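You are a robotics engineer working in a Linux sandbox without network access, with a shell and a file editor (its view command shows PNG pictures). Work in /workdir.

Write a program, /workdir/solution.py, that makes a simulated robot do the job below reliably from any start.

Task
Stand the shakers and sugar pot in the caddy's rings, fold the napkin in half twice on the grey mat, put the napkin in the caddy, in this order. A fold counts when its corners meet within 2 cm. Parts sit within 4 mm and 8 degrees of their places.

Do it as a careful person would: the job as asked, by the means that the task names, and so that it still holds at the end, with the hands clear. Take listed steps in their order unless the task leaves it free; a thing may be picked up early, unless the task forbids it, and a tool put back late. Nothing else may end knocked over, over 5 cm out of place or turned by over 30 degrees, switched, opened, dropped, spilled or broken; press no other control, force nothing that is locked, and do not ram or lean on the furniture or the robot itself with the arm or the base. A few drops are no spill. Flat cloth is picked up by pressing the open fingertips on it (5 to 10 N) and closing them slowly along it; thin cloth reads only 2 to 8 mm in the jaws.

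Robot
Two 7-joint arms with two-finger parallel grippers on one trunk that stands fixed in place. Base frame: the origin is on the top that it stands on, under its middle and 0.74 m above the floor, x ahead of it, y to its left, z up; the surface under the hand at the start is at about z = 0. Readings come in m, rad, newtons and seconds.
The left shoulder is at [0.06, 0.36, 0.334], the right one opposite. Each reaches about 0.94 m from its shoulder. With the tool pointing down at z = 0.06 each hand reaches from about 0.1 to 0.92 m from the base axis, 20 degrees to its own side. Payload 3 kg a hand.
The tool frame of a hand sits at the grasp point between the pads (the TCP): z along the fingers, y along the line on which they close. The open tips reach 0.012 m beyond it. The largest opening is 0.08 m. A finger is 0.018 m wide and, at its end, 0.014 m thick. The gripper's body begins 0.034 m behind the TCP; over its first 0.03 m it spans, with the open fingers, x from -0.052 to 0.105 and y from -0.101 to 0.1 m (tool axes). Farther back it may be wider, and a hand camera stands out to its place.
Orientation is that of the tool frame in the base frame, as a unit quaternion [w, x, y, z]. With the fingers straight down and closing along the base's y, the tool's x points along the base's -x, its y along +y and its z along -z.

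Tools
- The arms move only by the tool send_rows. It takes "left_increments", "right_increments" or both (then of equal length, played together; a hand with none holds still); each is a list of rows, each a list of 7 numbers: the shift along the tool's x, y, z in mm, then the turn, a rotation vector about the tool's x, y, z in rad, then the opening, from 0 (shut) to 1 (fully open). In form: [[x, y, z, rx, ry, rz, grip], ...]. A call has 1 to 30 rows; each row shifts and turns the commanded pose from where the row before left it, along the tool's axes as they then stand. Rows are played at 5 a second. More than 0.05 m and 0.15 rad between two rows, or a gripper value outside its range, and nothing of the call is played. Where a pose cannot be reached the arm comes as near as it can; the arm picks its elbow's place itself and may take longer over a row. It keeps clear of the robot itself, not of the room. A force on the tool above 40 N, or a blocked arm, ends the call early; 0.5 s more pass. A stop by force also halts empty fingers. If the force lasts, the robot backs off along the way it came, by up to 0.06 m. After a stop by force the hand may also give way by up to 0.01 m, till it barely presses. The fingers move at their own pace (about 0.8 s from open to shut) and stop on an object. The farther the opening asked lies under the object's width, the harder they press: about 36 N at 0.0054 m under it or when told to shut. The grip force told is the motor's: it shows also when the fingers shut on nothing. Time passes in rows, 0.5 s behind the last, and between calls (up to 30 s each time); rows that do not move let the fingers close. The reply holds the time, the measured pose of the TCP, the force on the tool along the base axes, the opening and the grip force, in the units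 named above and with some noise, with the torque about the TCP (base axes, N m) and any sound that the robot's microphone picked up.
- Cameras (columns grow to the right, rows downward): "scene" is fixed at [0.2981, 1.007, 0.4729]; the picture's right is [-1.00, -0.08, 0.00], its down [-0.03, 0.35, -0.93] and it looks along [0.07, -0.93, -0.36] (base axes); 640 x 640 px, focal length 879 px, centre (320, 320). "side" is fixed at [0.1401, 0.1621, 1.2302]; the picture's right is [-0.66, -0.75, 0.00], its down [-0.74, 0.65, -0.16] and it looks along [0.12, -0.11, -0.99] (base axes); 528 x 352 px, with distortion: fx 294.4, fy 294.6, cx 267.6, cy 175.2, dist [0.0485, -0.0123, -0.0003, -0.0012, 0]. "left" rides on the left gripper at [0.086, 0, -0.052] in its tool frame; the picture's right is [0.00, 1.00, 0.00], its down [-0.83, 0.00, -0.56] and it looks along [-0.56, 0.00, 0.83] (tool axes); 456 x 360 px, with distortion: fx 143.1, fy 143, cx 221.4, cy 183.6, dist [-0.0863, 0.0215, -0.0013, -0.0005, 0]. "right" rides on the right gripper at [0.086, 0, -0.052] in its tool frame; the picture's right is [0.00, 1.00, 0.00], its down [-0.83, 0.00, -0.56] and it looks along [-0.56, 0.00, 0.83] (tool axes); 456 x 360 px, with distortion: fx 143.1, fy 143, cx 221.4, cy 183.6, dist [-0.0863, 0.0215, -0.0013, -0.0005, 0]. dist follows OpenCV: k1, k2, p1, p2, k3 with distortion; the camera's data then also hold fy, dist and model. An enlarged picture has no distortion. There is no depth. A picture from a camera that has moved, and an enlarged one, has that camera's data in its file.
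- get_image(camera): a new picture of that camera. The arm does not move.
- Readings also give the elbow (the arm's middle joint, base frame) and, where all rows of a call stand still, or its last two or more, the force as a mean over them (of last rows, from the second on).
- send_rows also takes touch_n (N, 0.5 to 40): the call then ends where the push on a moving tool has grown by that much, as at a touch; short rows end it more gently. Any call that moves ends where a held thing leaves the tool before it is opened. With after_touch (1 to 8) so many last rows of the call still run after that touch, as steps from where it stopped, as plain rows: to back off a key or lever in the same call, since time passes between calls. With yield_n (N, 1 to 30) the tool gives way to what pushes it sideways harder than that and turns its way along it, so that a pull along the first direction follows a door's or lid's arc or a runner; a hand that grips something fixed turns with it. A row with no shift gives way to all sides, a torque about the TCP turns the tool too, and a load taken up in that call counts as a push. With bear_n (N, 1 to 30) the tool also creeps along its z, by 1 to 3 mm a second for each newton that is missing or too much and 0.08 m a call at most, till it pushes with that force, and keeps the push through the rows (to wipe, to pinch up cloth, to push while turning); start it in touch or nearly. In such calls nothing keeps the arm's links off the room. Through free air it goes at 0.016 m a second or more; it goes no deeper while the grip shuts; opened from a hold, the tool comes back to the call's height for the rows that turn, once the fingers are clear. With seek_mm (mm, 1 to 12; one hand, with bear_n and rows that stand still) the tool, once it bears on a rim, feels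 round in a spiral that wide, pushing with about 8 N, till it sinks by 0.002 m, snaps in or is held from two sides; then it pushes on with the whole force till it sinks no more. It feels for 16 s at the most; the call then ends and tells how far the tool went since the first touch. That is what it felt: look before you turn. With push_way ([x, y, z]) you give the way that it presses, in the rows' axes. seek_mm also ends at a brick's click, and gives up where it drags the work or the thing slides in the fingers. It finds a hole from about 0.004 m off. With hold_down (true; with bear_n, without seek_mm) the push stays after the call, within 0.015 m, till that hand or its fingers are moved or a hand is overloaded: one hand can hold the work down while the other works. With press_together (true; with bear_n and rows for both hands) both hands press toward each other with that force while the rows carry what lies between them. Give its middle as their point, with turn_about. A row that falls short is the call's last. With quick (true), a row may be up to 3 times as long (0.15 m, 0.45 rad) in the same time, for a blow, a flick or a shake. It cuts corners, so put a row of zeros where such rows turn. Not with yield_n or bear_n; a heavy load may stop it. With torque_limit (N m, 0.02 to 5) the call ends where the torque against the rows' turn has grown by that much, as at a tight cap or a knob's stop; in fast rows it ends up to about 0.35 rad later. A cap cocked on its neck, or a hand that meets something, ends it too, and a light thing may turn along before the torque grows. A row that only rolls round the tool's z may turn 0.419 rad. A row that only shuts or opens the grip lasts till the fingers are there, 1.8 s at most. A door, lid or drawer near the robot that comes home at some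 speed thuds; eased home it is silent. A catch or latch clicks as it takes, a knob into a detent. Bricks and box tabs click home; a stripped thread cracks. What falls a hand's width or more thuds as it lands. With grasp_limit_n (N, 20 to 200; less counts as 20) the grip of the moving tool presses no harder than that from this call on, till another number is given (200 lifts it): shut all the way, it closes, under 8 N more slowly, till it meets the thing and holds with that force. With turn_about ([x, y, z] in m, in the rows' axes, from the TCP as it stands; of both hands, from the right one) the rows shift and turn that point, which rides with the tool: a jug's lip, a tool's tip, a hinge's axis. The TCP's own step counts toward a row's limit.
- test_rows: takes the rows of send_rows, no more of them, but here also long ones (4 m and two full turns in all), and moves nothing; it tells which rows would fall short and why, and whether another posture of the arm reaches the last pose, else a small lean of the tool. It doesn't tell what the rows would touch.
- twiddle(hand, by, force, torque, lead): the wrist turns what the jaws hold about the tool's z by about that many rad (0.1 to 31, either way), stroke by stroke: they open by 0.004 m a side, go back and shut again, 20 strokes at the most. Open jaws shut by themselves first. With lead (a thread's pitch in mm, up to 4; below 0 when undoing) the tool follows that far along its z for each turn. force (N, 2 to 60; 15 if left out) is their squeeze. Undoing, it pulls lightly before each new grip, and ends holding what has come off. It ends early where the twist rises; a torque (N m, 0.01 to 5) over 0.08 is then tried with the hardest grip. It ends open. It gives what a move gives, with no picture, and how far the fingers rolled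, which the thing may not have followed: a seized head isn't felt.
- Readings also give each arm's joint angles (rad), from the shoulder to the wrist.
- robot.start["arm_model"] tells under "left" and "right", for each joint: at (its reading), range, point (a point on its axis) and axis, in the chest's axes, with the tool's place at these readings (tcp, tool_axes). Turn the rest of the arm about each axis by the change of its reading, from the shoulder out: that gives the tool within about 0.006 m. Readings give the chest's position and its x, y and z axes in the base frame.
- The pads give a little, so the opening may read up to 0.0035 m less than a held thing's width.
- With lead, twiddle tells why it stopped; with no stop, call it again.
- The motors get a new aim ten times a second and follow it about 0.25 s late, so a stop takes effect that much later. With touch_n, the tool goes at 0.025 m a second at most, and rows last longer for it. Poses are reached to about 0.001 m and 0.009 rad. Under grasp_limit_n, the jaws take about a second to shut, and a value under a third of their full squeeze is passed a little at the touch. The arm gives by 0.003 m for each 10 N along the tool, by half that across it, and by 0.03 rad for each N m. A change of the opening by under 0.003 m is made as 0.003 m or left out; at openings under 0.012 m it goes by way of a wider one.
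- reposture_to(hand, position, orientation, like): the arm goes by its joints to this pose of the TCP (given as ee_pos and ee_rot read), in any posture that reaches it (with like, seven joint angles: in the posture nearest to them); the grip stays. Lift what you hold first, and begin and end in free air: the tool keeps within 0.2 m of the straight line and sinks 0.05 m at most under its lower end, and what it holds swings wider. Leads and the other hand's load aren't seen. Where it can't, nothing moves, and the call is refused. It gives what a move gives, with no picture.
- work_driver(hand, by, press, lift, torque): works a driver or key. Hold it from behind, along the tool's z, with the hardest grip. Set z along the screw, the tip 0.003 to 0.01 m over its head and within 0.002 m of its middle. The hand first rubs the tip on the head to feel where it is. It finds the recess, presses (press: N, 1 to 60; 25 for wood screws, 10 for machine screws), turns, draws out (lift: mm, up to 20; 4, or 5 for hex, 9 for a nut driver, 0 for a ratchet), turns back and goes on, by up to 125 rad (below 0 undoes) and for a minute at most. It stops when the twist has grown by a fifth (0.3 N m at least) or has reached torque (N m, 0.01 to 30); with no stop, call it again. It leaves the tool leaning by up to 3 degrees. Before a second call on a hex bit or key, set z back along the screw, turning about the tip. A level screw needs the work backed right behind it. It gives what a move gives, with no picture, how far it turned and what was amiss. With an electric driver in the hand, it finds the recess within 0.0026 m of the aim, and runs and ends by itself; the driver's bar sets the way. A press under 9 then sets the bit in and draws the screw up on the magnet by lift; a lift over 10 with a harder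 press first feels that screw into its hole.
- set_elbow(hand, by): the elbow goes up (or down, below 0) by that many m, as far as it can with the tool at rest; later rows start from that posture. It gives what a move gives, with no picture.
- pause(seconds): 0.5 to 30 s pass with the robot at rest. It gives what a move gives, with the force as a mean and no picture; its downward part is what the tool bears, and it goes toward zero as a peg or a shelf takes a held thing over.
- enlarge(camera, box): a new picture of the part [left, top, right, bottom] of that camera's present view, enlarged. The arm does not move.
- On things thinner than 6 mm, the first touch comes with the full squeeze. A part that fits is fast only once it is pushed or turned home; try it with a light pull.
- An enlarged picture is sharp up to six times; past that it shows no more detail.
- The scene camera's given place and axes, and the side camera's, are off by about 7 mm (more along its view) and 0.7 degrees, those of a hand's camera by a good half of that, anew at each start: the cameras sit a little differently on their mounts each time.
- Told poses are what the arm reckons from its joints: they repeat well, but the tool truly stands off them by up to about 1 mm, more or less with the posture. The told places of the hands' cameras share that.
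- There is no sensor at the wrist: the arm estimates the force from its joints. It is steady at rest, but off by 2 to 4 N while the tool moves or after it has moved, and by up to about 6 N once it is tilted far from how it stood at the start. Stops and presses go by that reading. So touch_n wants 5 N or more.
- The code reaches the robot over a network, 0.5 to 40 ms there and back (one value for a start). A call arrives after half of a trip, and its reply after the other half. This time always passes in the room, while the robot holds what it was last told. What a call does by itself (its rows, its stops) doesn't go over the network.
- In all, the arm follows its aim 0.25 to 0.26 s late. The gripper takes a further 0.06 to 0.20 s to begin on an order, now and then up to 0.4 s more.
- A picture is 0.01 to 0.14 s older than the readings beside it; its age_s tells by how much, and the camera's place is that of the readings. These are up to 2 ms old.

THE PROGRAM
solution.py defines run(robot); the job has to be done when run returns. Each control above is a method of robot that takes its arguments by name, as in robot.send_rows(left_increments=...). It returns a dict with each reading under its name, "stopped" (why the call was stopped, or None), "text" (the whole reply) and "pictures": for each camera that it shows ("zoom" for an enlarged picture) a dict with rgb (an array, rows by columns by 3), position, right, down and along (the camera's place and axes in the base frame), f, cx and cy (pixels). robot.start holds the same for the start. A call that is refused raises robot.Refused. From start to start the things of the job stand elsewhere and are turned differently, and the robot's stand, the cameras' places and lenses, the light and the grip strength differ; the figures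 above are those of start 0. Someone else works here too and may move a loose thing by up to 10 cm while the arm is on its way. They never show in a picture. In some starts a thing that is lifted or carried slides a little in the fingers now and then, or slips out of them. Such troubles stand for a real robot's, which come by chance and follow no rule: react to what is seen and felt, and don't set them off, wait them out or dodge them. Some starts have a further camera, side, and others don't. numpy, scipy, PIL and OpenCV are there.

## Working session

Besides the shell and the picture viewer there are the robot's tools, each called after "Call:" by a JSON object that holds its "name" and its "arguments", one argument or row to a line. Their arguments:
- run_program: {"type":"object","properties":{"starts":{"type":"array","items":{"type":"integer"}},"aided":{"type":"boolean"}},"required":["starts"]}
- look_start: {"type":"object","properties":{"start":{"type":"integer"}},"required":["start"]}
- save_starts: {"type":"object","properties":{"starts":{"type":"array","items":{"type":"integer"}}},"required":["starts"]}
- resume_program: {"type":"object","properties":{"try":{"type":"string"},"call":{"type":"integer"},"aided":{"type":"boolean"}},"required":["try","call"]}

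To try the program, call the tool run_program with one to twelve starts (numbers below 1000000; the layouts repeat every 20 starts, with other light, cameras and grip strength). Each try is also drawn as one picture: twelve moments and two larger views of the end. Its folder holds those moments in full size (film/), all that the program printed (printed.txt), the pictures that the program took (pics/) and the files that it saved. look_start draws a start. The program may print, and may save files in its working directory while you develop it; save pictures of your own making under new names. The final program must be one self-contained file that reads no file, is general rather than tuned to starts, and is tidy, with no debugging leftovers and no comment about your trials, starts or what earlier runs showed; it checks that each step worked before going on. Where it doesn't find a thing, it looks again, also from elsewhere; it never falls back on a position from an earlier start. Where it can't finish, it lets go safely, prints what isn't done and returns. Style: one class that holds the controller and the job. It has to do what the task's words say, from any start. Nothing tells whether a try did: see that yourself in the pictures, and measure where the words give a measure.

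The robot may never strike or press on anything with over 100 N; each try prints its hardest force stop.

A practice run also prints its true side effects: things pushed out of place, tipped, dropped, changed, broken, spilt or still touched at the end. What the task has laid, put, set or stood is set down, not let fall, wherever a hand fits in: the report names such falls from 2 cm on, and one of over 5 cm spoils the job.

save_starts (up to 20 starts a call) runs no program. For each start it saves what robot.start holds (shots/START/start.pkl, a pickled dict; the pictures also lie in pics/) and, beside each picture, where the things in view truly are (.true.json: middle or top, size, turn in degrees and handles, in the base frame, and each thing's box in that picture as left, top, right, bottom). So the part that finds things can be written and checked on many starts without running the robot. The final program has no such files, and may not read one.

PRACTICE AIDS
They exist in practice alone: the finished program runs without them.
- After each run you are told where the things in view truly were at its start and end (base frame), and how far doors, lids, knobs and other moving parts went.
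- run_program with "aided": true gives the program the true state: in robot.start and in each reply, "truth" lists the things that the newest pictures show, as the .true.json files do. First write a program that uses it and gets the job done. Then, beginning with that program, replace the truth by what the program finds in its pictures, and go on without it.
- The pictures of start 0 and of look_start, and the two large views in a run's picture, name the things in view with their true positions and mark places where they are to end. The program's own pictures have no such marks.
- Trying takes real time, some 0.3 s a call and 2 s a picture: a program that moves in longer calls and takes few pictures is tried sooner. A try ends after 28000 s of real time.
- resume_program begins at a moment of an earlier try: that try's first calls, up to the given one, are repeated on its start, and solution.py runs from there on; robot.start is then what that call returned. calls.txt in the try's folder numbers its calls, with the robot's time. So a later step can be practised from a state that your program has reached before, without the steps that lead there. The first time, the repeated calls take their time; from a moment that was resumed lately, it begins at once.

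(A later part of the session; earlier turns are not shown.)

View /workdir/v/m.png

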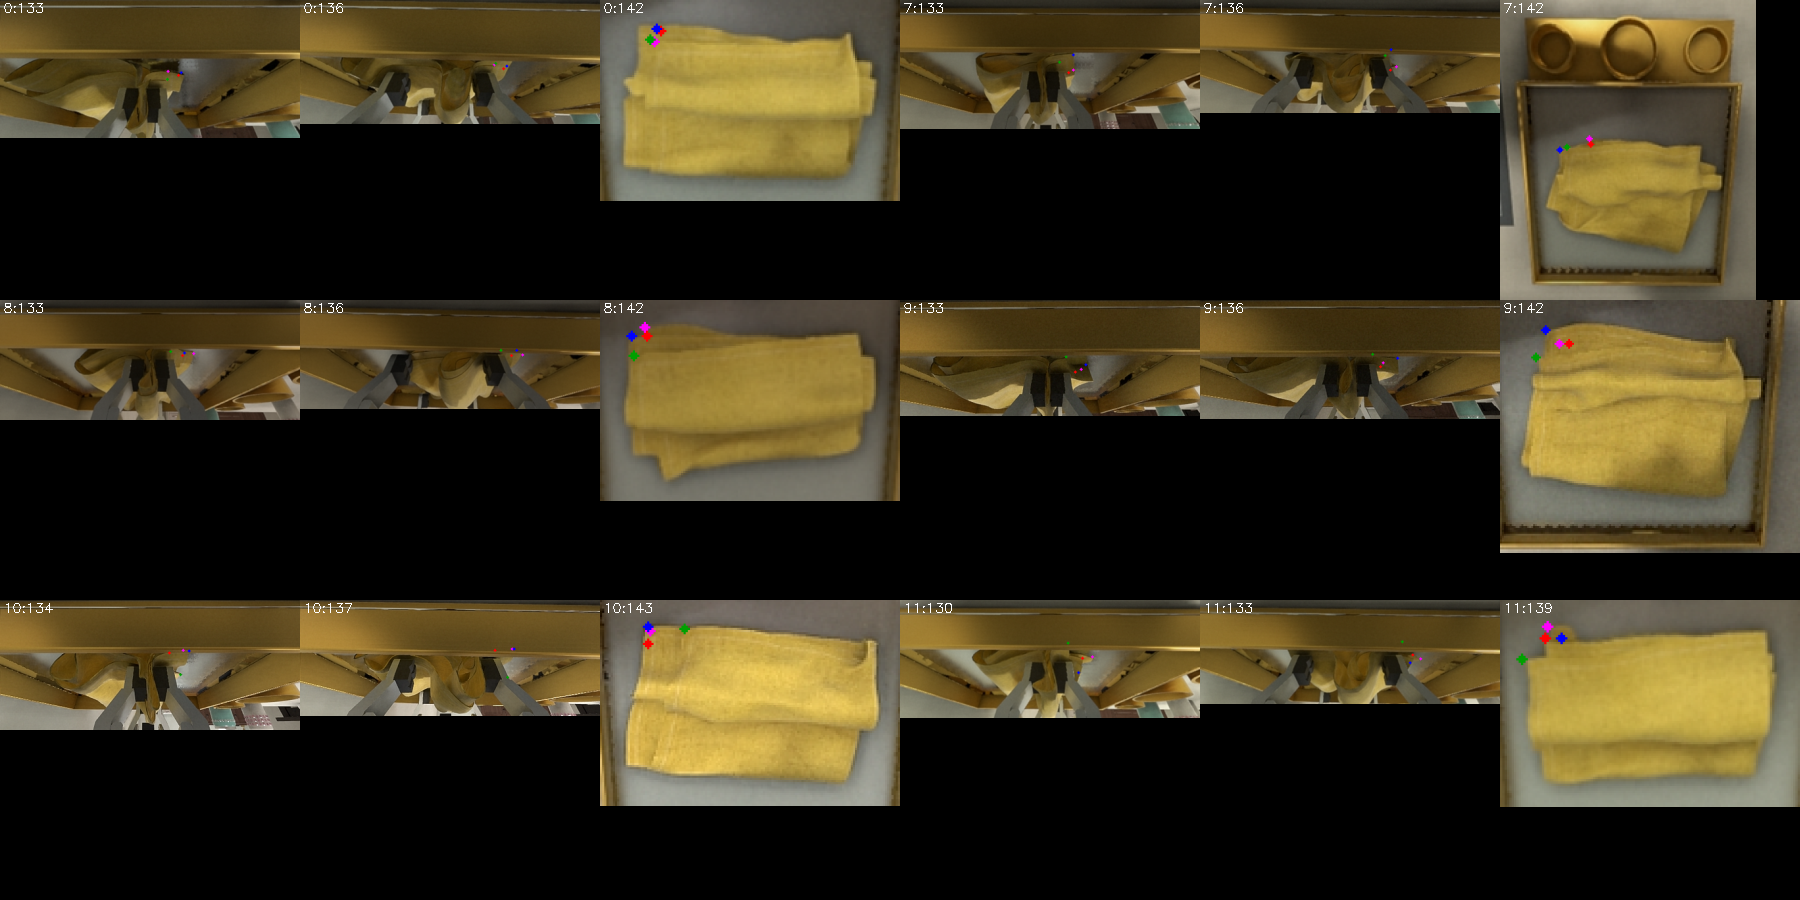

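```bash
cd /workdir; wc -l src/*.py e.py dev.py; cat src/05_const.py; cat e.py; cat mk.sh
```

```text
   11 src/00_head.py
   39 src/05_const.py
   70 src/10_geom.py
  122 src/20_pics.py
  184 src/30_things.py
  157 src/40_napkin.py
   43 src/45_hand.py
  183 src/60_ctrl.py
  250 src/70_stand.py
  458 src/80_napkin.py
    8 e.py
   79 dev.py
 1604 total
OTHER = {"left": "right", "right": "left"}
FULL_OPENING, CLEAR_HEIGHT, STEEP = 0.08, 0.15, 0.9
WRIST_MIDDLE, WRIST_RANGE = {"left": -0.785, "right": 0.785}, 2.7
SURVEY_POSES = (("right", (0.27, 0.24), (0.09, -0.28)), ("right", (0.27, 0.24), (0.05, -0.08)),
                ("left", (0.27, 0.24), (0.15, 0.23)), ("right", (0.3, -0.15), (0.12, -0.15)),
                ("left", (0.45, 0.2), (0.0, 0.12)), ("right", (0.4, -0.15), (0.03, 0.15)))

# The caddy's shape in its own frame: origin in the tray's middle, rings toward -x.
TRAY_HALF, TRAY_WALL, CADDY_FLOOR, CADDY_TOP = 0.1155, 0.004, 0.005, 0.026
RING_WALL = 0.0027
RINGS = (("shaker", (-0.147, -0.0777), 0.019), ("sugar pot", (-0.147, 0.0), 0.026),
         ("shaker", (-0.147, 0.0777), 0.019))

# Outline (radius, height) of each thing, rims seen from the side, and its coloured band.
THINGS = {
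    "shaker": {"radius": 0.017, "hold": 0.049, "band": (0.036, 0.046), "rims": ((0.0158, 0.0555),),
               "outline": ((0.0165, 0.0), (0.017, 0.05), (0.0158, 0.0655), (0.012, 0.07), (0.007, 0.073))},
    "sugar pot": {"radius": 0.024, "hold": 0.046, "band": (0.016, 0.034), "rims": ((0.022, 0.049), (0.022, 0.053)),
                  "outline": ((0.0235, 0.0), (0.024, 0.045), (0.022, 0.053))},
}
THING_TOP = 0.073
ANY_YAW = (None, *np.arange(24) * np.pi / 12)
Thing = namedtuple("Thing", "kind place yaw floor")
Corner = namedtuple("Corner", "point inward merit index")
NAPKIN = 0.335
# A grip: where the inner fingertip stands, the level direction from the outer tip to it, the direction along the edge
# away from the corner, how far that place is from the edge (flap) and from the corner (margin), and the tips' gap.
Grip = namedtuple("Grip", "place inward along rotation flap margin gap")
MARGIN, FLAP, RUN_UP, STROKE = 0.02, 0.035, 0.021, 0.074
# Two layers are pinched deeper, and farther from their open corner. Four are pinched with both tips on the cloth.
DOUBLE_FLAP, DOUBLE_MARGINS = 0.034, (0.012, 0.031)
FOLD_MARGINS = (0.02, 0.045)
# The tool's height with its fingertips on the bare mat, and how much lower it aims to press them on with some 7 N.
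TIP_HEIGHT, PRESS, TIP_THICKNESS = 0.012, 0.002, 0.014
# A layer of the cloth, lying loose and under a fingertip.
LAYER, SQUASHED = 0.002, 0.0008
# The arc on which a held edge comes down: how far short of its place, and how high.
ARC = ((0.07, 0.112), (0.046, 0.082), (0.028, 0.047))
ROLL = ((0.019, 0.026), (0.016, 0.022), (0.008, 0.019), (0.004, 0.015), (0.001, 0.01))
PICS = False; LAST = 1
@guarded
def run(robot):
    global FOLD_MARGINS, DOUBLE_FLAP, DOUBLE_MARGINS, TRANSFER, BIAS1, BIAS2, PIN, SLIDE, FOLD_FLAP
    job = begin(robot); k = [0, 2, 3, 4, 5, 6, 7, 8, 9, 10, 11, 12].index(layout(job))
    BIAS1 = {"left": np.array([0.0, 0.0]), "right": np.array([0.0, .005])}; BIAS2 = {h: np.array([-.004, -.001]) for h in HANDS}
    FOLD_MARGINS = (.04, .04); PIN = .0015; SLIDE = k % 2; FOLD_FLAP = (.035, .029)[k // 2 % 2]; print("VAR", SLIDE, FOLD_FLAP)
    skip_things(job); job.serve_napkin()
cd /workdir; cat src/[0-8]*.py dev.py e.py > solution.py; python3 -c "import ast;ast.parse(open('solution.py').read())"; python3 -m pyflakes solution.py 2>/dev/null | grep -v "imported but\|redefinition" | head
```

```bash
cd /workdir; cat src/80_napkin.py
```

```text
    # ------------------------------------------------------------ handling cloth

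    def on_mat(self, ahead, from_left):
        """The place on the mat that lies so far ahead of its middle and so far in from its left edge."""
        return in_frame(self.mat, (ahead, self.mat[4] / 2 - from_left))

    def lane(self, far, ahead):
        """A place for the napkin's middle line, far in from the mat's left edge and at least so far from the trunk."""
        return self.on_mat(max(0.02, ahead - self.mat[0]), far)

    def lane_end(self):
        """How far in from the mat's left edge both hands can go together."""
        return min(0.315, self.on_mat(0.0, 0.0)[1] - self.shoulder["right"][1] - 0.03)

    def cloth_in(self, view, z):
        return outline_of(view, hide_caddy(view, cloth_mask(view), self.caddy), z)

    def see_napkin(self):
        """The outline of the whole napkin, from above."""
        self.park("left")
        centres = [self.on_mat(-0.1, -0.1), self.on_mat(0.02, 0.2), self.caddy[:2], self.on_mat(-0.05, -0.25),
                   self.on_mat(0.02, 0.38)]
        for centre in centres if self.napkin is None else [self.napkin] + centres:
            for half in (0.27, 0.33):
                stand = np.clip(centre, self.on_mat(-0.03, 0.33), [self.on_mat(0.1, 0.0)[0], self.caddy[1]])
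                view = self.look_from_above("right", centre, half, stand - centre + [0.05, 0.0], top=0.02)
                z = LAYER * 2 ** self.folds
                outline = self.cloth_in(view, z)
                if outline is None or area_of(outline) < 0.08 * NAPKIN ** 2:
                    break
                pixels, centre = project(view, at(outline, z)), outline.mean(0)
                if pixels.min() > 3 and np.all(pixels.max(0) < np.array(view["rgb"].shape[1::-1]) - 4):
                    self.napkin = centre
                    trueK(self, "seen%d" % self.folds, False)
                    return outline
        raise RuntimeError("the napkin wasn't found")

    def edge_grip(self, hand, corner, way, backs, pitches=(0.0, 0.25, -0.2), margin=MARGIN):
        """A grip beside a corner, on the edge that leaves it anticlockwise (way 1) or clockwise (-1); None if none.

        The back of the hand faces along that edge (back 1) or the other way (-1).
        """
        along, inward = turned(corner.inward, -way * np.pi / 4), turned(corner.inward, way * np.pi / 4)
        for pitch in pitches:
            for back in backs:
                grip = Grip(corner.point + margin * along + FLAP * inward, inward, along,
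                            pointing_down(heading(back * along), pitch), FLAP, margin, FLAP + RUN_UP)
                position, rotation, opening = astride(grip, z=0.004)
                points = position + rotation.apply(hand_points(opening))
                if (length(position[:2] - self.shoulder[hand][:2]) > 0.37 and self.reaches(hand, position, rotation)
                        and clearance(points, self.posts(None), self.fence()) > 0.003):
                    return grip
        return None

    def way_to(self, hand, grip):
        """Poses from where the hand is to above a grip; the turning is done a little short of it."""
        position, rotation, opening = astride(grip, z=0.07)
        return [(*pose, opening) for pose in self.route(hand, self.pose(hand), (position - [0.015, 0.0, 0.0], rotation),
                                                        CLEAR_HEIGHT)]

    def can_pinch(self, grips):
        return self.feasible({hand: self.way_to(hand, grip) + [astride(grip), (at(grip.place, 0.18),)]
                              for hand, grip in grips.items()})

    def hover(self, grips):
        self.move({hand: self.way_to(hand, grip) for hand, grip in grips.items()})

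    def aim(self, grips, layers):
        """Hover over grips and fit them to the napkin's edges as the hands see them from there."""
        self.hover(grips)
        aimed = {}
        for hand, grip in grips.items():
            view, z = self.look(hand, shifted(grip, -grip.flap / 2).place, 0.03 + max(grip.flap, grip.margin)), LAYER * (1 + layers) / 2
            side = edge_offset(view, shifted(grip, -0.008 * (grip.flap > 0.025), -grip.margin).place, -grip.along, z)
            inside = max(0.0, 0.012 - grip.margin - (side or 0.0))
            front = edge_offset(view, shifted(grip, -grip.flap, inside).place, -grip.inward, z)
            print("aim", hand, front, side)
            if front is None or (side is None and grip.margin < 0.04):
                raise RuntimeError("the napkin isn't where it was")
            outside = (view["eye"][:2] - grip.place) @ grip.along < 0
            aimed[hand] = shifted(grip, -front, -(side or 0.0) * outside)
        trueK(self, "aimed", False); print("w aim", *[(shifted(g, -g.flap, -g.margin).place * 1000).round() for g in aimed.values()])
        return aimed

    def pinch(self, grips, layers=1):
        """Pick up the cloth from above some grips; a hand that misses it tries again farther in."""
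        for hand in grips:
            self.bend_wrist(hand)
        for deeper in (0.0, 0.012):
            missing = {hand: shifted(grip, deeper)._replace(flap=grip.flap + deeper, gap=grip.gap + deeper)
                       for hand, grip in grips.items() if not self.holds_cloth(hand)}
            if missing:
                self.close_on(missing, layers)
                grips = {**grips, **missing}
        self.held = list(grips)
        self.check_hold()
        return grips

    def bend_wrist(self, hand):
        """Swing the elbow out if the wrist is nearly straight: like that the arm can't tell how hard it presses."""
        if abs(self.reading[hand + "_joint angles"][5]) < 0.3:
            self.reading = self.robot.set_elbow(hand=hand, by=-0.05)

    def close_on(self, grips, layers):
        """Press the open fingertips down and bring the outer one slowly to the inner one."""
        down, left = [(1.0, z) for z in (0.04, 0.03, 0.02, 0.008, 0.003, 0.0, 0.0, 0.0)], 1.0
        rows = round(max(grip.gap for grip in grips.values()) / 0.0045)
        for _ in range(3):
            closing = [(part, 0.0) for part in np.linspace(left, 0, 2 + int(rows * left))[1:]]
            if self.attempt(self.move, {hand: [astride(grip, layers, *station) for station in down + closing]
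                                        for hand, grip in grips.items()}, grasp_limit_n=200):
                break
            down, left = [], min(1.0, max(self.width(hand) / grip.gap for hand, grip in grips.items()))
        print("press", [(self.position(hand)[2], self.reading[hand + "_ft_force"][2], self.reading[hand + "_joint angles"][5]) for hand in grips])
        self.opening.update(dict.fromkeys(grips, 0.0))
        self.attempt(self.move, {hand: [(self.position(hand) + z * UP,) for z in (0.006, 0.014)] for hand in grips})
        print("w pinch", [self.width(hand) for hand in grips]); print("tcp", [self.position(h).tolist() for h in HANDS])

    def holds_cloth(self, hand):
        return self.opening[hand] == 0 and self.width(hand) > 0.0006

    def check_hold(self):
        if not all(self.holds_cloth(hand) for hand in self.held):
            raise RuntimeError("the napkin isn't in the fingers")

    def carry(self, grips, stations, step=0.015):
        """Take the hands through stations, each the arguments of a waypoint relative to their grips."""
        self.move({hand: [waypoint(grip, *station) for station in stations] for hand, grip in grips.items()}, step)
        self.check_hold()

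    def drop_edge(self, grips, layers):
        """Set the held edge down at the grips, on top of some layers, let it go, smooth it and lift the hands."""
        floor = LAYER * layers
        self.carry(grips, ((0.0, floor + 0.007), (0.0, floor + 0.002)))
        both(self, "laid", grips) if PICS else trueK(self, "laid")
        self.held = []
        self.carry(grips, [(0.005, floor + 0.002, 0.01), *[(0.011, floor + 0.003, 0.026)] * 2,
                           (0.011, floor + 0.035, 0.026)], 0.02)
        both(self, "free", grips) if PICS else trueK(self, "free")
        self.smooth({hand: shifted(grip, grip.flap) for hand, grip in grips.items()}, layers)
        self.lift_hands(grips)
        trueK(self, "smoothed")
        for hand, grip in sorted(grips.items(), reverse=True):
            if grip.margin > 0.03:
                outward = unit(grip.inward - grip.along)
                yaw = yaw_of(grip.rotation) + wrap(heading(outward) - heading(grip.inward))
                corner = grip._replace(place=shifted(grip, grip.flap, -grip.margin).place, inward=outward,
                                       rotation=pointing_down(yaw))
                if hand == "left":
                    self.park("right")
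                self.move({hand: [(at(waypoint(corner, -STROKE, 0.08)[0], 0.14), corner.rotation), waypoint(corner, -STROKE, 0.08)]})
                self.bend_wrist(hand)
                self.smooth({hand: corner}, layers)
                self.lift_hands([hand])

    def smooth(self, grips, layers):
        """Pin the cloth with one fingertip, a stroke short of the grips, and stroke it out to them with the other."""
        down = [(-STROKE, LAYER * layers + z, 0.0) for z in (0.035, 0.035, 0.02, 0.008, 0.003)]
        stroke = [(opening / 2 - STROKE, SQUASHED * layers + 0.001 - PIN / 2, opening, 0.004 + PIN)
                  for opening in (0.0, *np.linspace(0.0, FULL_OPENING, 12), FULL_OPENING)]
        self.attempt(self.carry, grips, down + stroke, 0.02)
        print("w pin", [(self.position(hand)[2], self.reading[hand + "_ft_force"][2], self.reading[hand + "_joint angles"][5]) for hand in grips])

    def lay_edge(self, grips, layers, bias):
        """Bring the held edge down on the free one, which is looked at from close by, and leave it there."""
        for arc in (ARC, ARC[1:]):
            self.carry(grips, [(-short, LAYER * layers + z) for short, z in arc])
            seen = {}
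            for hand, grip in grips.items():
                view = self.look(hand, shifted(grip, grip.flap).place, 0.045)
                toward_eye = np.sign((view["eye"][:2] - grip.place) @ grip.along)
                edge = shifted(grip, grip.flap, 0.005 * toward_eye).place
                seen[hand] = edge_offset(view, edge, grip.inward, LAYER * (1 + layers) / 2, 0.02) or 0.0
            print("w lay", *seen.values()); trueK(self, "low", False)
            grips = {hand: shifted(grip, seen[hand]) for hand, grip in grips.items()}
            if max(seen.values()) < 0.005:
                break
        print("w at", *[(shifted(g, g.flap, -g.margin).place * 1000).round() for g in grips.values()])
        grips = {hand: grip._replace(place=grip.place + bias[hand]) for hand, grip in grips.items()}
        self.carry(grips, [(-short, LAYER * layers + z) for short, z in ROLL])
        self.drop_edge(grips, layers)

    def lift_hands(self, hands):
        """Lift hands from the cloth; the left one backs out from under the right arm as it rises."""
        ways = {"left": ((0.0, 0.0, 0.035), (0.0, 0.02, 0.06), (0.0, 0.13, 0.17)),
                "right": ((0.0, 0.0, 0.035), (0.0, 0.0, 0.08), (-0.02, 0.0, 0.2))}
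        self.move({hand: [(at(self.position(hand)[:2] + (x, y), max(z, self.position(hand)[2])),)
                          for x, y, z in ways[hand]] for hand in hands})

    # ------------------------------------------------------------ spreading the napkin

    def novelty(self, point):
        return -0.35 * sum(length(point - place) < 0.04 for place in self.tried)

    def drag_onto_mat(self, corners):
        """Pull the napkin by one corner across the mat."""
        goal = self.on_mat(0.12, 0.4)
        for corner in sorted(corners, key=lambda c: c.inward @ unit(goal - c.point) - c.merit - self.novelty(c.point)):
            for hand, way in ((hand, way) for hand in HANDS[::-1] for way in (1, -1)):
                grip = self.edge_grip(hand, corner, way, (1, -1))
                if grip:
                    end = goal if hand == "right" else self.on_mat(0.0, 0.24)
                    self.tried.append(corner.point)
                    self.park(OTHER[hand])
                    self.hover({hand: grip})
                    grip = self.pinch({hand: grip})[hand]
                    onward = unit(end - grip.place)
                    yaw = yaw_of(grip.rotation) + wrap(2 * (heading(onward) - heading(grip.inward))) / 2
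                    if not self.reaches(hand, at(end, 0.02), pointing_down(yaw)):
                        yaw = yaw_of(grip.rotation)
                    self.move({hand: [(at(grip.place + 0.03 * onward, 0.06),),
                                      (at(end - 0.03 * onward, 0.05), pointing_down(yaw))]}, 0.03)
                    self.napkin, self.tried = end - 0.2 * onward, []
                    self.drop_edge({hand: grip._replace(place=end, inward=onward, rotation=pointing_down(yaw))}, 1)
                    return
        raise RuntimeError("no corner of the napkin can be reached")

    def slide_onto_mat(self, corners):
        """Slide the napkin across the mat with the shut fingertips on one of its corners."""
        goal = self.on_mat(0.12, 0.395)
        for corner in sorted(corners, key=lambda c: c.inward @ unit(goal - c.point) - c.merit - self.novelty(c.point)):
            place = corner.point + 0.02 * corner.inward
            for hand, end in (("right", goal), ("left", self.on_mat(0.0, 0.24))):
                for pitch in (0.0, 0.25, -0.2):
                    options = self.hand_yaws(hand, at(place, TIP_HEIGHT), pitch, 0.0, self.posts(None))
                    if options and length(place - self.shoulder[hand][:2]) > 0.37:
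                        grip = Grip(place, unit(end - place), None, pointing_down(max(options)[1], pitch), 0, 0, 0)
                        self.tried.append(corner.point)
                        self.park(OTHER[hand])
                        self.travel(hand, *waypoint(grip, 0.0, 0.09))
                        self.bend_wrist(hand)
                        self.move({hand: [waypoint(grip, 0.0, z) for z in (0.04, 0.02, 0.008, 0.003, 0.0005, 0.0005)]})
                        print("w press", self.reading[hand + "_ft_force"])
                        self.move({hand: [waypoint(grip, length(end - place), 0.0005)]}, 0.02)
                        print("w press", self.reading[hand + "_ft_force"])
                        self.napkin, self.tried = end - 0.2 * grip.inward, []
                        return self.lift_hands([hand])
        raise RuntimeError("no corner of the napkin can be reached")

    def corner_pair(self, corners, rim, flat):
        """The two corners likeliest to be neighbours, and grips for both hands at them; None if there are none."""
        pairs = []
        for first in corners:
            for second in corners:
                span = length(second.point - first.point)
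                way = 1 if (second.index - first.index) % rim < rim / 2 else -1
                if 0.21 < span < NAPKIN + 0.035 and unit(second.point - first.point) @ unit([1.0, -1.0]) > -0.35:
                    near, far = FOLD_MARGINS if flat else (MARGIN, MARGIN)
                    apart = np.interp(span - near - far, (0.194, 0.254), (0.2, 0.0))
                    grips = {"left": self.edge_grip("left", first, way, (1,), (-apart, 0.0, 0.25), near),
                             "right": self.edge_grip("right", second, -way, (-1,), (apart, 0.25, -0.2), far)}
                    merit = sum(corner.merit + self.novelty(corner.point) * (not flat) for corner in (first, second))
                    if all(grips.values()):
                        pairs.append((merit + 3 * min(span, NAPKIN) + (second.point - first.point)[0] / span,
                                      [first.point, second.point], grips))
        pairs.sort(key=lambda pair: -pair[0])
        return next((pair[1:] for pair in pairs if self.can_pinch(pair[-1])), None)

    def stretch(self, grips):
        """Press the shut fingertips on two corners and draw them apart, which opens pleats between them."""
        grips = {hand: shifted(grip, 0.012 - grip.flap, 0.008 - grip.margin) for hand, grip in grips.items()}
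        slack = NAPKIN - 0.01 - length(grips["right"].place - grips["left"].place)
        pressed = SQUASHED - PRESS / 2
        self.hover(grips)
        self.move({hand: [waypoint(grip, 0.0, z) for z in (0.05, 0.05, 0.04, 0.02, 0.008, 0.003, pressed, pressed)]
                   + [waypoint(shifted(grip, -0.4 * part * slack, -part * share * slack), 0.0, pressed)
                      for part in np.linspace(0, 1, 9)]
                   for (hand, grip), share in zip(grips.items(), (0.3, 0.7))})
        print("w stretch", [(self.position(hand)[2], self.reading[hand + "_ft_force"][2]) for hand in grips])
        self.lift_hands(grips)

    def swing(self, stations, *arguments, **options):
        """Take both hands through stations: their middle, height, span from left to right hand, and lean apart."""
        def pose(side, middle, z, span, lean):
            if lean is None:
                return at(middle + side * span / 2, z), None
            pitch = lean * (side < 0) * np.interp(middle[1] - self.shoulder["right"][1], (0.07, 0.22), (0.8, 0.0))
            pitch += side * np.interp(length(span), (0.21, 0.29), (0.22, 0.0))
            return (at(middle + side * span / 2, z),
                    leaning(pointing_down(heading(span), pitch), lean * (0.85 - 0.15 * side), -side * left_of(span)))

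        self.move({hand: [pose(side, *station) for station in stations] for hand, side in zip(HANDS, (-1, 1))},
                  *arguments, **options)
        self.check_hold()

    def span(self):
        return (self.position("right") - self.position("left"))[:2]

    def as_held(self, grips):
        """Grips of a long edge, moved to where the upright hands now hold it."""
        along = unit(self.span())
        return {hand: grip._replace(place=self.position(hand)[:2], inward=-left_of(along), along=way * along,
                                    rotation=self.rotation(hand)) for (hand, grip), way in zip(grips.items(), (1, -1))}

    def hang(self, grips):
        """Lift the napkin by two pinched corners and pull it taut over the mat's left edge. Returns the hands' span."""
        across, start = direction(self.mat[2]), self.lane(0.02, 0.412)
        span, full = grips["right"].place - grips["left"].place, NAPKIN - sum(grip.margin for grip in grips.values())
        middle, width = grips["left"].place + span / 2, min(length(span), full - 0.009) - 0.003
        aside = middle + [0.0, max(0.0, start[1] - 0.07 - grips["left"].place[1])]
        self.swing([(middle, 0.05, span, None), (aside, 0.17, span, 0.15),
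                    ((aside + start) / 2, 0.28, width * unit(unit(span) + across), 0.4),
                    (start, 0.37, width * across, 0.4)], 0.035)
        for _ in range(2):
            if length(self.span()) < full - 0.008:
                self.swing([(start, 0.37, (full + 0.016) * across, None)], touch_n=5)
        print("w span", self.span(), [self.reading[hand + "_ft_force"] for hand in HANDS])
        return (length(self.span()) - 0.004) * across

    def lay_out(self, grips, span):
        """Lay the hanging napkin out over the mat from left to right, and let go."""
        end = self.lane_end() + 0.02
        self.swing([(self.lane(far, 0.44), z, span, lean) for far, z, lean in
                    ((0.0, 0.35, 0.35), (0.03, 0.315, 0.35), (0.11, 0.27, 0.35), (0.24, 0.12, 0.15),
                     (end - 0.025, 0.05, 0.0))], 0.03)
        self.napkin = self.lane(0.2, 0.44)
        grips = {hand: shifted(grip, 0.025) for hand, grip in self.as_held(grips).items()}
        self.tried = [shifted(grip, grip.flap, -grip.margin).place for grip in grips.values()]
        self.drop_edge(grips, 1)

    # ------------------------------------------------------------ folding

    def corners_near(self, expected, reach, half):
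        """The ends of the napkin's free edge, each as the hand on its side sees it; None for one that doesn't lie well."""
        along, found = unit(expected[1] - expected[0]), []
        for hand, place, side in zip(HANDS, expected, (-1, 1)):
            outline = self.cloth_in(self.look(hand, place, half), 0.007)
            corners = [corner for corner in ([] if outline is None else corners_of(outline))
                       if length(corner.point - place) < reach and corner.inward @ (left_of(along) - side * along) > 1.0]
            print("w free", hand, (place * 1000).round(), [((c.point * 1000).round(), round(c.merit, 2)) for c in corners])
            best = max(corners, key=lambda corner: corner.merit, default=None)
            found.append(best.point if best and best.merit > 0.2 else None)
        trueK(self, "mid", False)
        return found

    def fold_flat(self, grips):
        """Draw the flat napkin toward the mat's left edge by the held edge and lay that on the free one.

        Returns False, with the edge still held, if the free corners don't lie well.
        """
        far, span = self.lane_end(), length(self.span()) * direction(self.mat[2])
        centre = (self.position("left") + self.position("right"))[0] / 2
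        self.swing([((self.position("left") + self.position("right"))[:2] / 2, 0.06, self.span(), None)]
                   + [(self.lane(far - back, centre), z, span, 0.0)
                      for back, z in ((0.27, 0.125), (0.305, 0.125), (0.26, 0.135), (0.205, 0.125))], 0.02)
        middle = self.lane(far - 0.075, centre) + (grips["right"].margin - grips["left"].margin) / 2 * unit(span)
        target = self.corners_near([middle + side * unit(span) * NAPKIN / 2 for side in (-1, 1)], 0.06, 0.11)
        if any(corner is None for corner in target) or length(target[1] - target[0]) < 0.92 * NAPKIN:
            return False
        self.napkin = np.mean(target, 0) + NAPKIN / 4 * left_of(unit(span))
        self.lay_edge(over_edge(self.as_held(grips), target), 2, BIAS1)
        self.folds = 1
        return True

    def fold_once(self, outline):
        """Bring the napkin a stage nearer to its first fold: onto the mat, spread out, or folded."""
        corners = corners_of(outline)
        share = area_of(outline) / NAPKIN ** 2
        flat = is_flat(corners, share)
        print("open", round(share, 2), flat, [((c.point * 1000).round().astype(int).tolist(), round(c.merit, 2)) for c in corners])
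        pair = self.corner_pair(corners, len(outline), flat) if share > 0.33 else None
        if pair is None:
            return (self.drag_onto_mat, self.slide_onto_mat)[SLIDE](corners)
        points, grips = pair
        self.stretched = not self.stretched and share > 0.6 and length(points[1] - points[0]) < NAPKIN - 0.025
        if self.stretched:
            return self.stretch(grips)
        self.tried += points
        if flat and grips["left"].inward[1] < -0.8:
            keep(self)
            global PICS, FLAP
            PICS = True
            grips = {hand: shifted(grip, FOLD_FLAP - FLAP)._replace(flap=FOLD_FLAP, gap=FOLD_FLAP + RUN_UP) for hand, grip in grips.items()}
            grips = self.pinch(self.aim(grips, 1))
            both(self, "held", grips)
            if self.fold_flat(grips):
                return
        else:
            self.hover(grips)
            grips = self.pinch(grips)
        self.lay_out(grips, self.hang(grips))

    def far_edge(self, corners):
        """The far edge of the folded napkin. Its left end, a loop that stands high, is told from the other corners."""
        left = corners[1] + corners[3] - corners[0]
        return np.array([left + (corners[2] - left) * [0.4, 1.0], corners[1]])

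    def fold_again(self, corners):
        """Fold the far end of the halved napkin onto its near end, after drawing that away from the trunk."""
        grips = short_edge_grips(self.far_edge(corners), 1, DOUBLE_FLAP, DOUBLE_MARGINS, DOUBLE_FLAP + RUN_UP)
        grips = self.pinch(back_to_back(self.aim(grips, 2)), 2)
        trueK(self, "held")
        near, inward, place = corners[[3, 0]], grips["right"].inward, grips["right"].place
        top = place[0] - min(self.fence() - 0.11, 0.6)
        self.carry(grips, ((0.0, 0.02), (top, 0.19), (top + 0.02, 0.125), (top + 0.065, 0.115)))
        expected = near - ((near - place) @ inward - top - 0.2)[:, None] * inward
        outline = self.cloth_in(self.look("right", expected[1], 0.11), 0.005)
        corner = None if outline is None else corner_toward(outline, inward - grips["right"].along)
        trueK(self, "mid", False)
        if corner is None or length(corner - expected[1]) > 0.07:
            raise RuntimeError("the near end of the napkin doesn't lie well")
        shift = corner - shifted(grips["right"], grips["right"].flap, -grips["right"].margin).place
        grips = {hand: grip._replace(place=grip.place + shift) for hand, grip in grips.items()}
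        self.napkin = corner + NAPKIN / 4 * (grips["right"].along - inward)
        self.lay_edge(grips, 4, BIAS2)
        self.folds = 2

    def put_in_caddy(self, corners):
        """Lift the folded napkin by all its layers, near its open edge, and trail it into the tray."""
        global PRESS
        flap, margin, PRESS, gap, roll, wide, light = TRANSFER
        grips = short_edge_grips(corners[[3, 0]], -1, flap, (0.024, margin), gap)
        grips = back_to_back(self.aim(grips, 4))
        self.pinch({hand: grip._replace(inward=-grip.inward, flap=0.15) for hand, grip in grips.items()}, 4)
        trueK(self, "held")
        self.carry(grips, ((0.0, 0.02), (0.015, 0.07), (0.03, 0.17)), 0.02)
        half = length(self.span()) / 2
        grips = short_edge_grips([in_frame(self.caddy, (-0.022, side * half)) for side in (1, -1)], -1, 0.0, (0.0, 0.0), 0.0)
        self.carry(grips, ((0.075, 0.17),), 0.025)
        both(self, "air", grips)
        floor = CADDY_FLOOR + 2 * LAYER
        self.carry(grips, [(ahead, floor + z, 0.0, tilt) for ahead, z, tilt in (
            (0.075, 0.085, 0.0), (0.025, 0.05, -0.006), (-roll, 0.028, -0.011), (-0.6 * roll, 0.02, -0.011),
            (-0.25 * roll, 0.012, -0.007), (0.0, 0.005, 0.0), (0.0, 0.0, 0.0))], 0.01)
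        both(self, "laid", grips)
        self.held, self.napkin = [], self.caddy[:2]
        self.attempt(self.carry, grips, [(opening / 2, floor + light / 2 - 0.001, opening, light) for opening in (0, *np.linspace(0, wide, 10), wide)])
        both(self, "open", grips); print("w open", [self.reading[hand + "_ft_force"] for hand in HANDS])
        self.carry(grips, ((wide / 2, floor + 0.03, wide), (wide / 2, floor + 0.08, wide)), 0.02)
        self.lift_hands(grips)

    def in_caddy(self, outline):
        """Whether an outline is that of the folded napkin, lying within the tray's walls."""
        box = bounding_box(outline)
        reach = np.abs(turned(outline - self.caddy[:2], -self.caddy[2])).max()
        print("tray", box, reach, area_of(outline) / NAPKIN ** 2)
        return reach < TRAY_HALF + 0.003 and area_of(outline) > max(0.14 * NAPKIN ** 2, 0.75 * box[3] * box[4])

    def serve_napkin(self):
        for _ in range(10):
            try:
                outline = self.see_napkin()
                if self.folds == LAST: return
                if self.folds == 2 and self.in_caddy(outline):
                    return
                if self.folds and not is_folded(outline, self.folds):
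                    raise RuntimeError("bad fold")
                    self.folds = 0
                if self.folds == 0:
                    self.fold_once(outline)
                else:
                    keep(self)
                    (self.fold_again, self.put_in_caddy)[self.folds - 1](quadrangle(outline))
            except RuntimeError as trouble:
                print(f"Trouble: {trouble}")
                raise
        raise RuntimeError("the napkin isn't folded and in the caddy")
```

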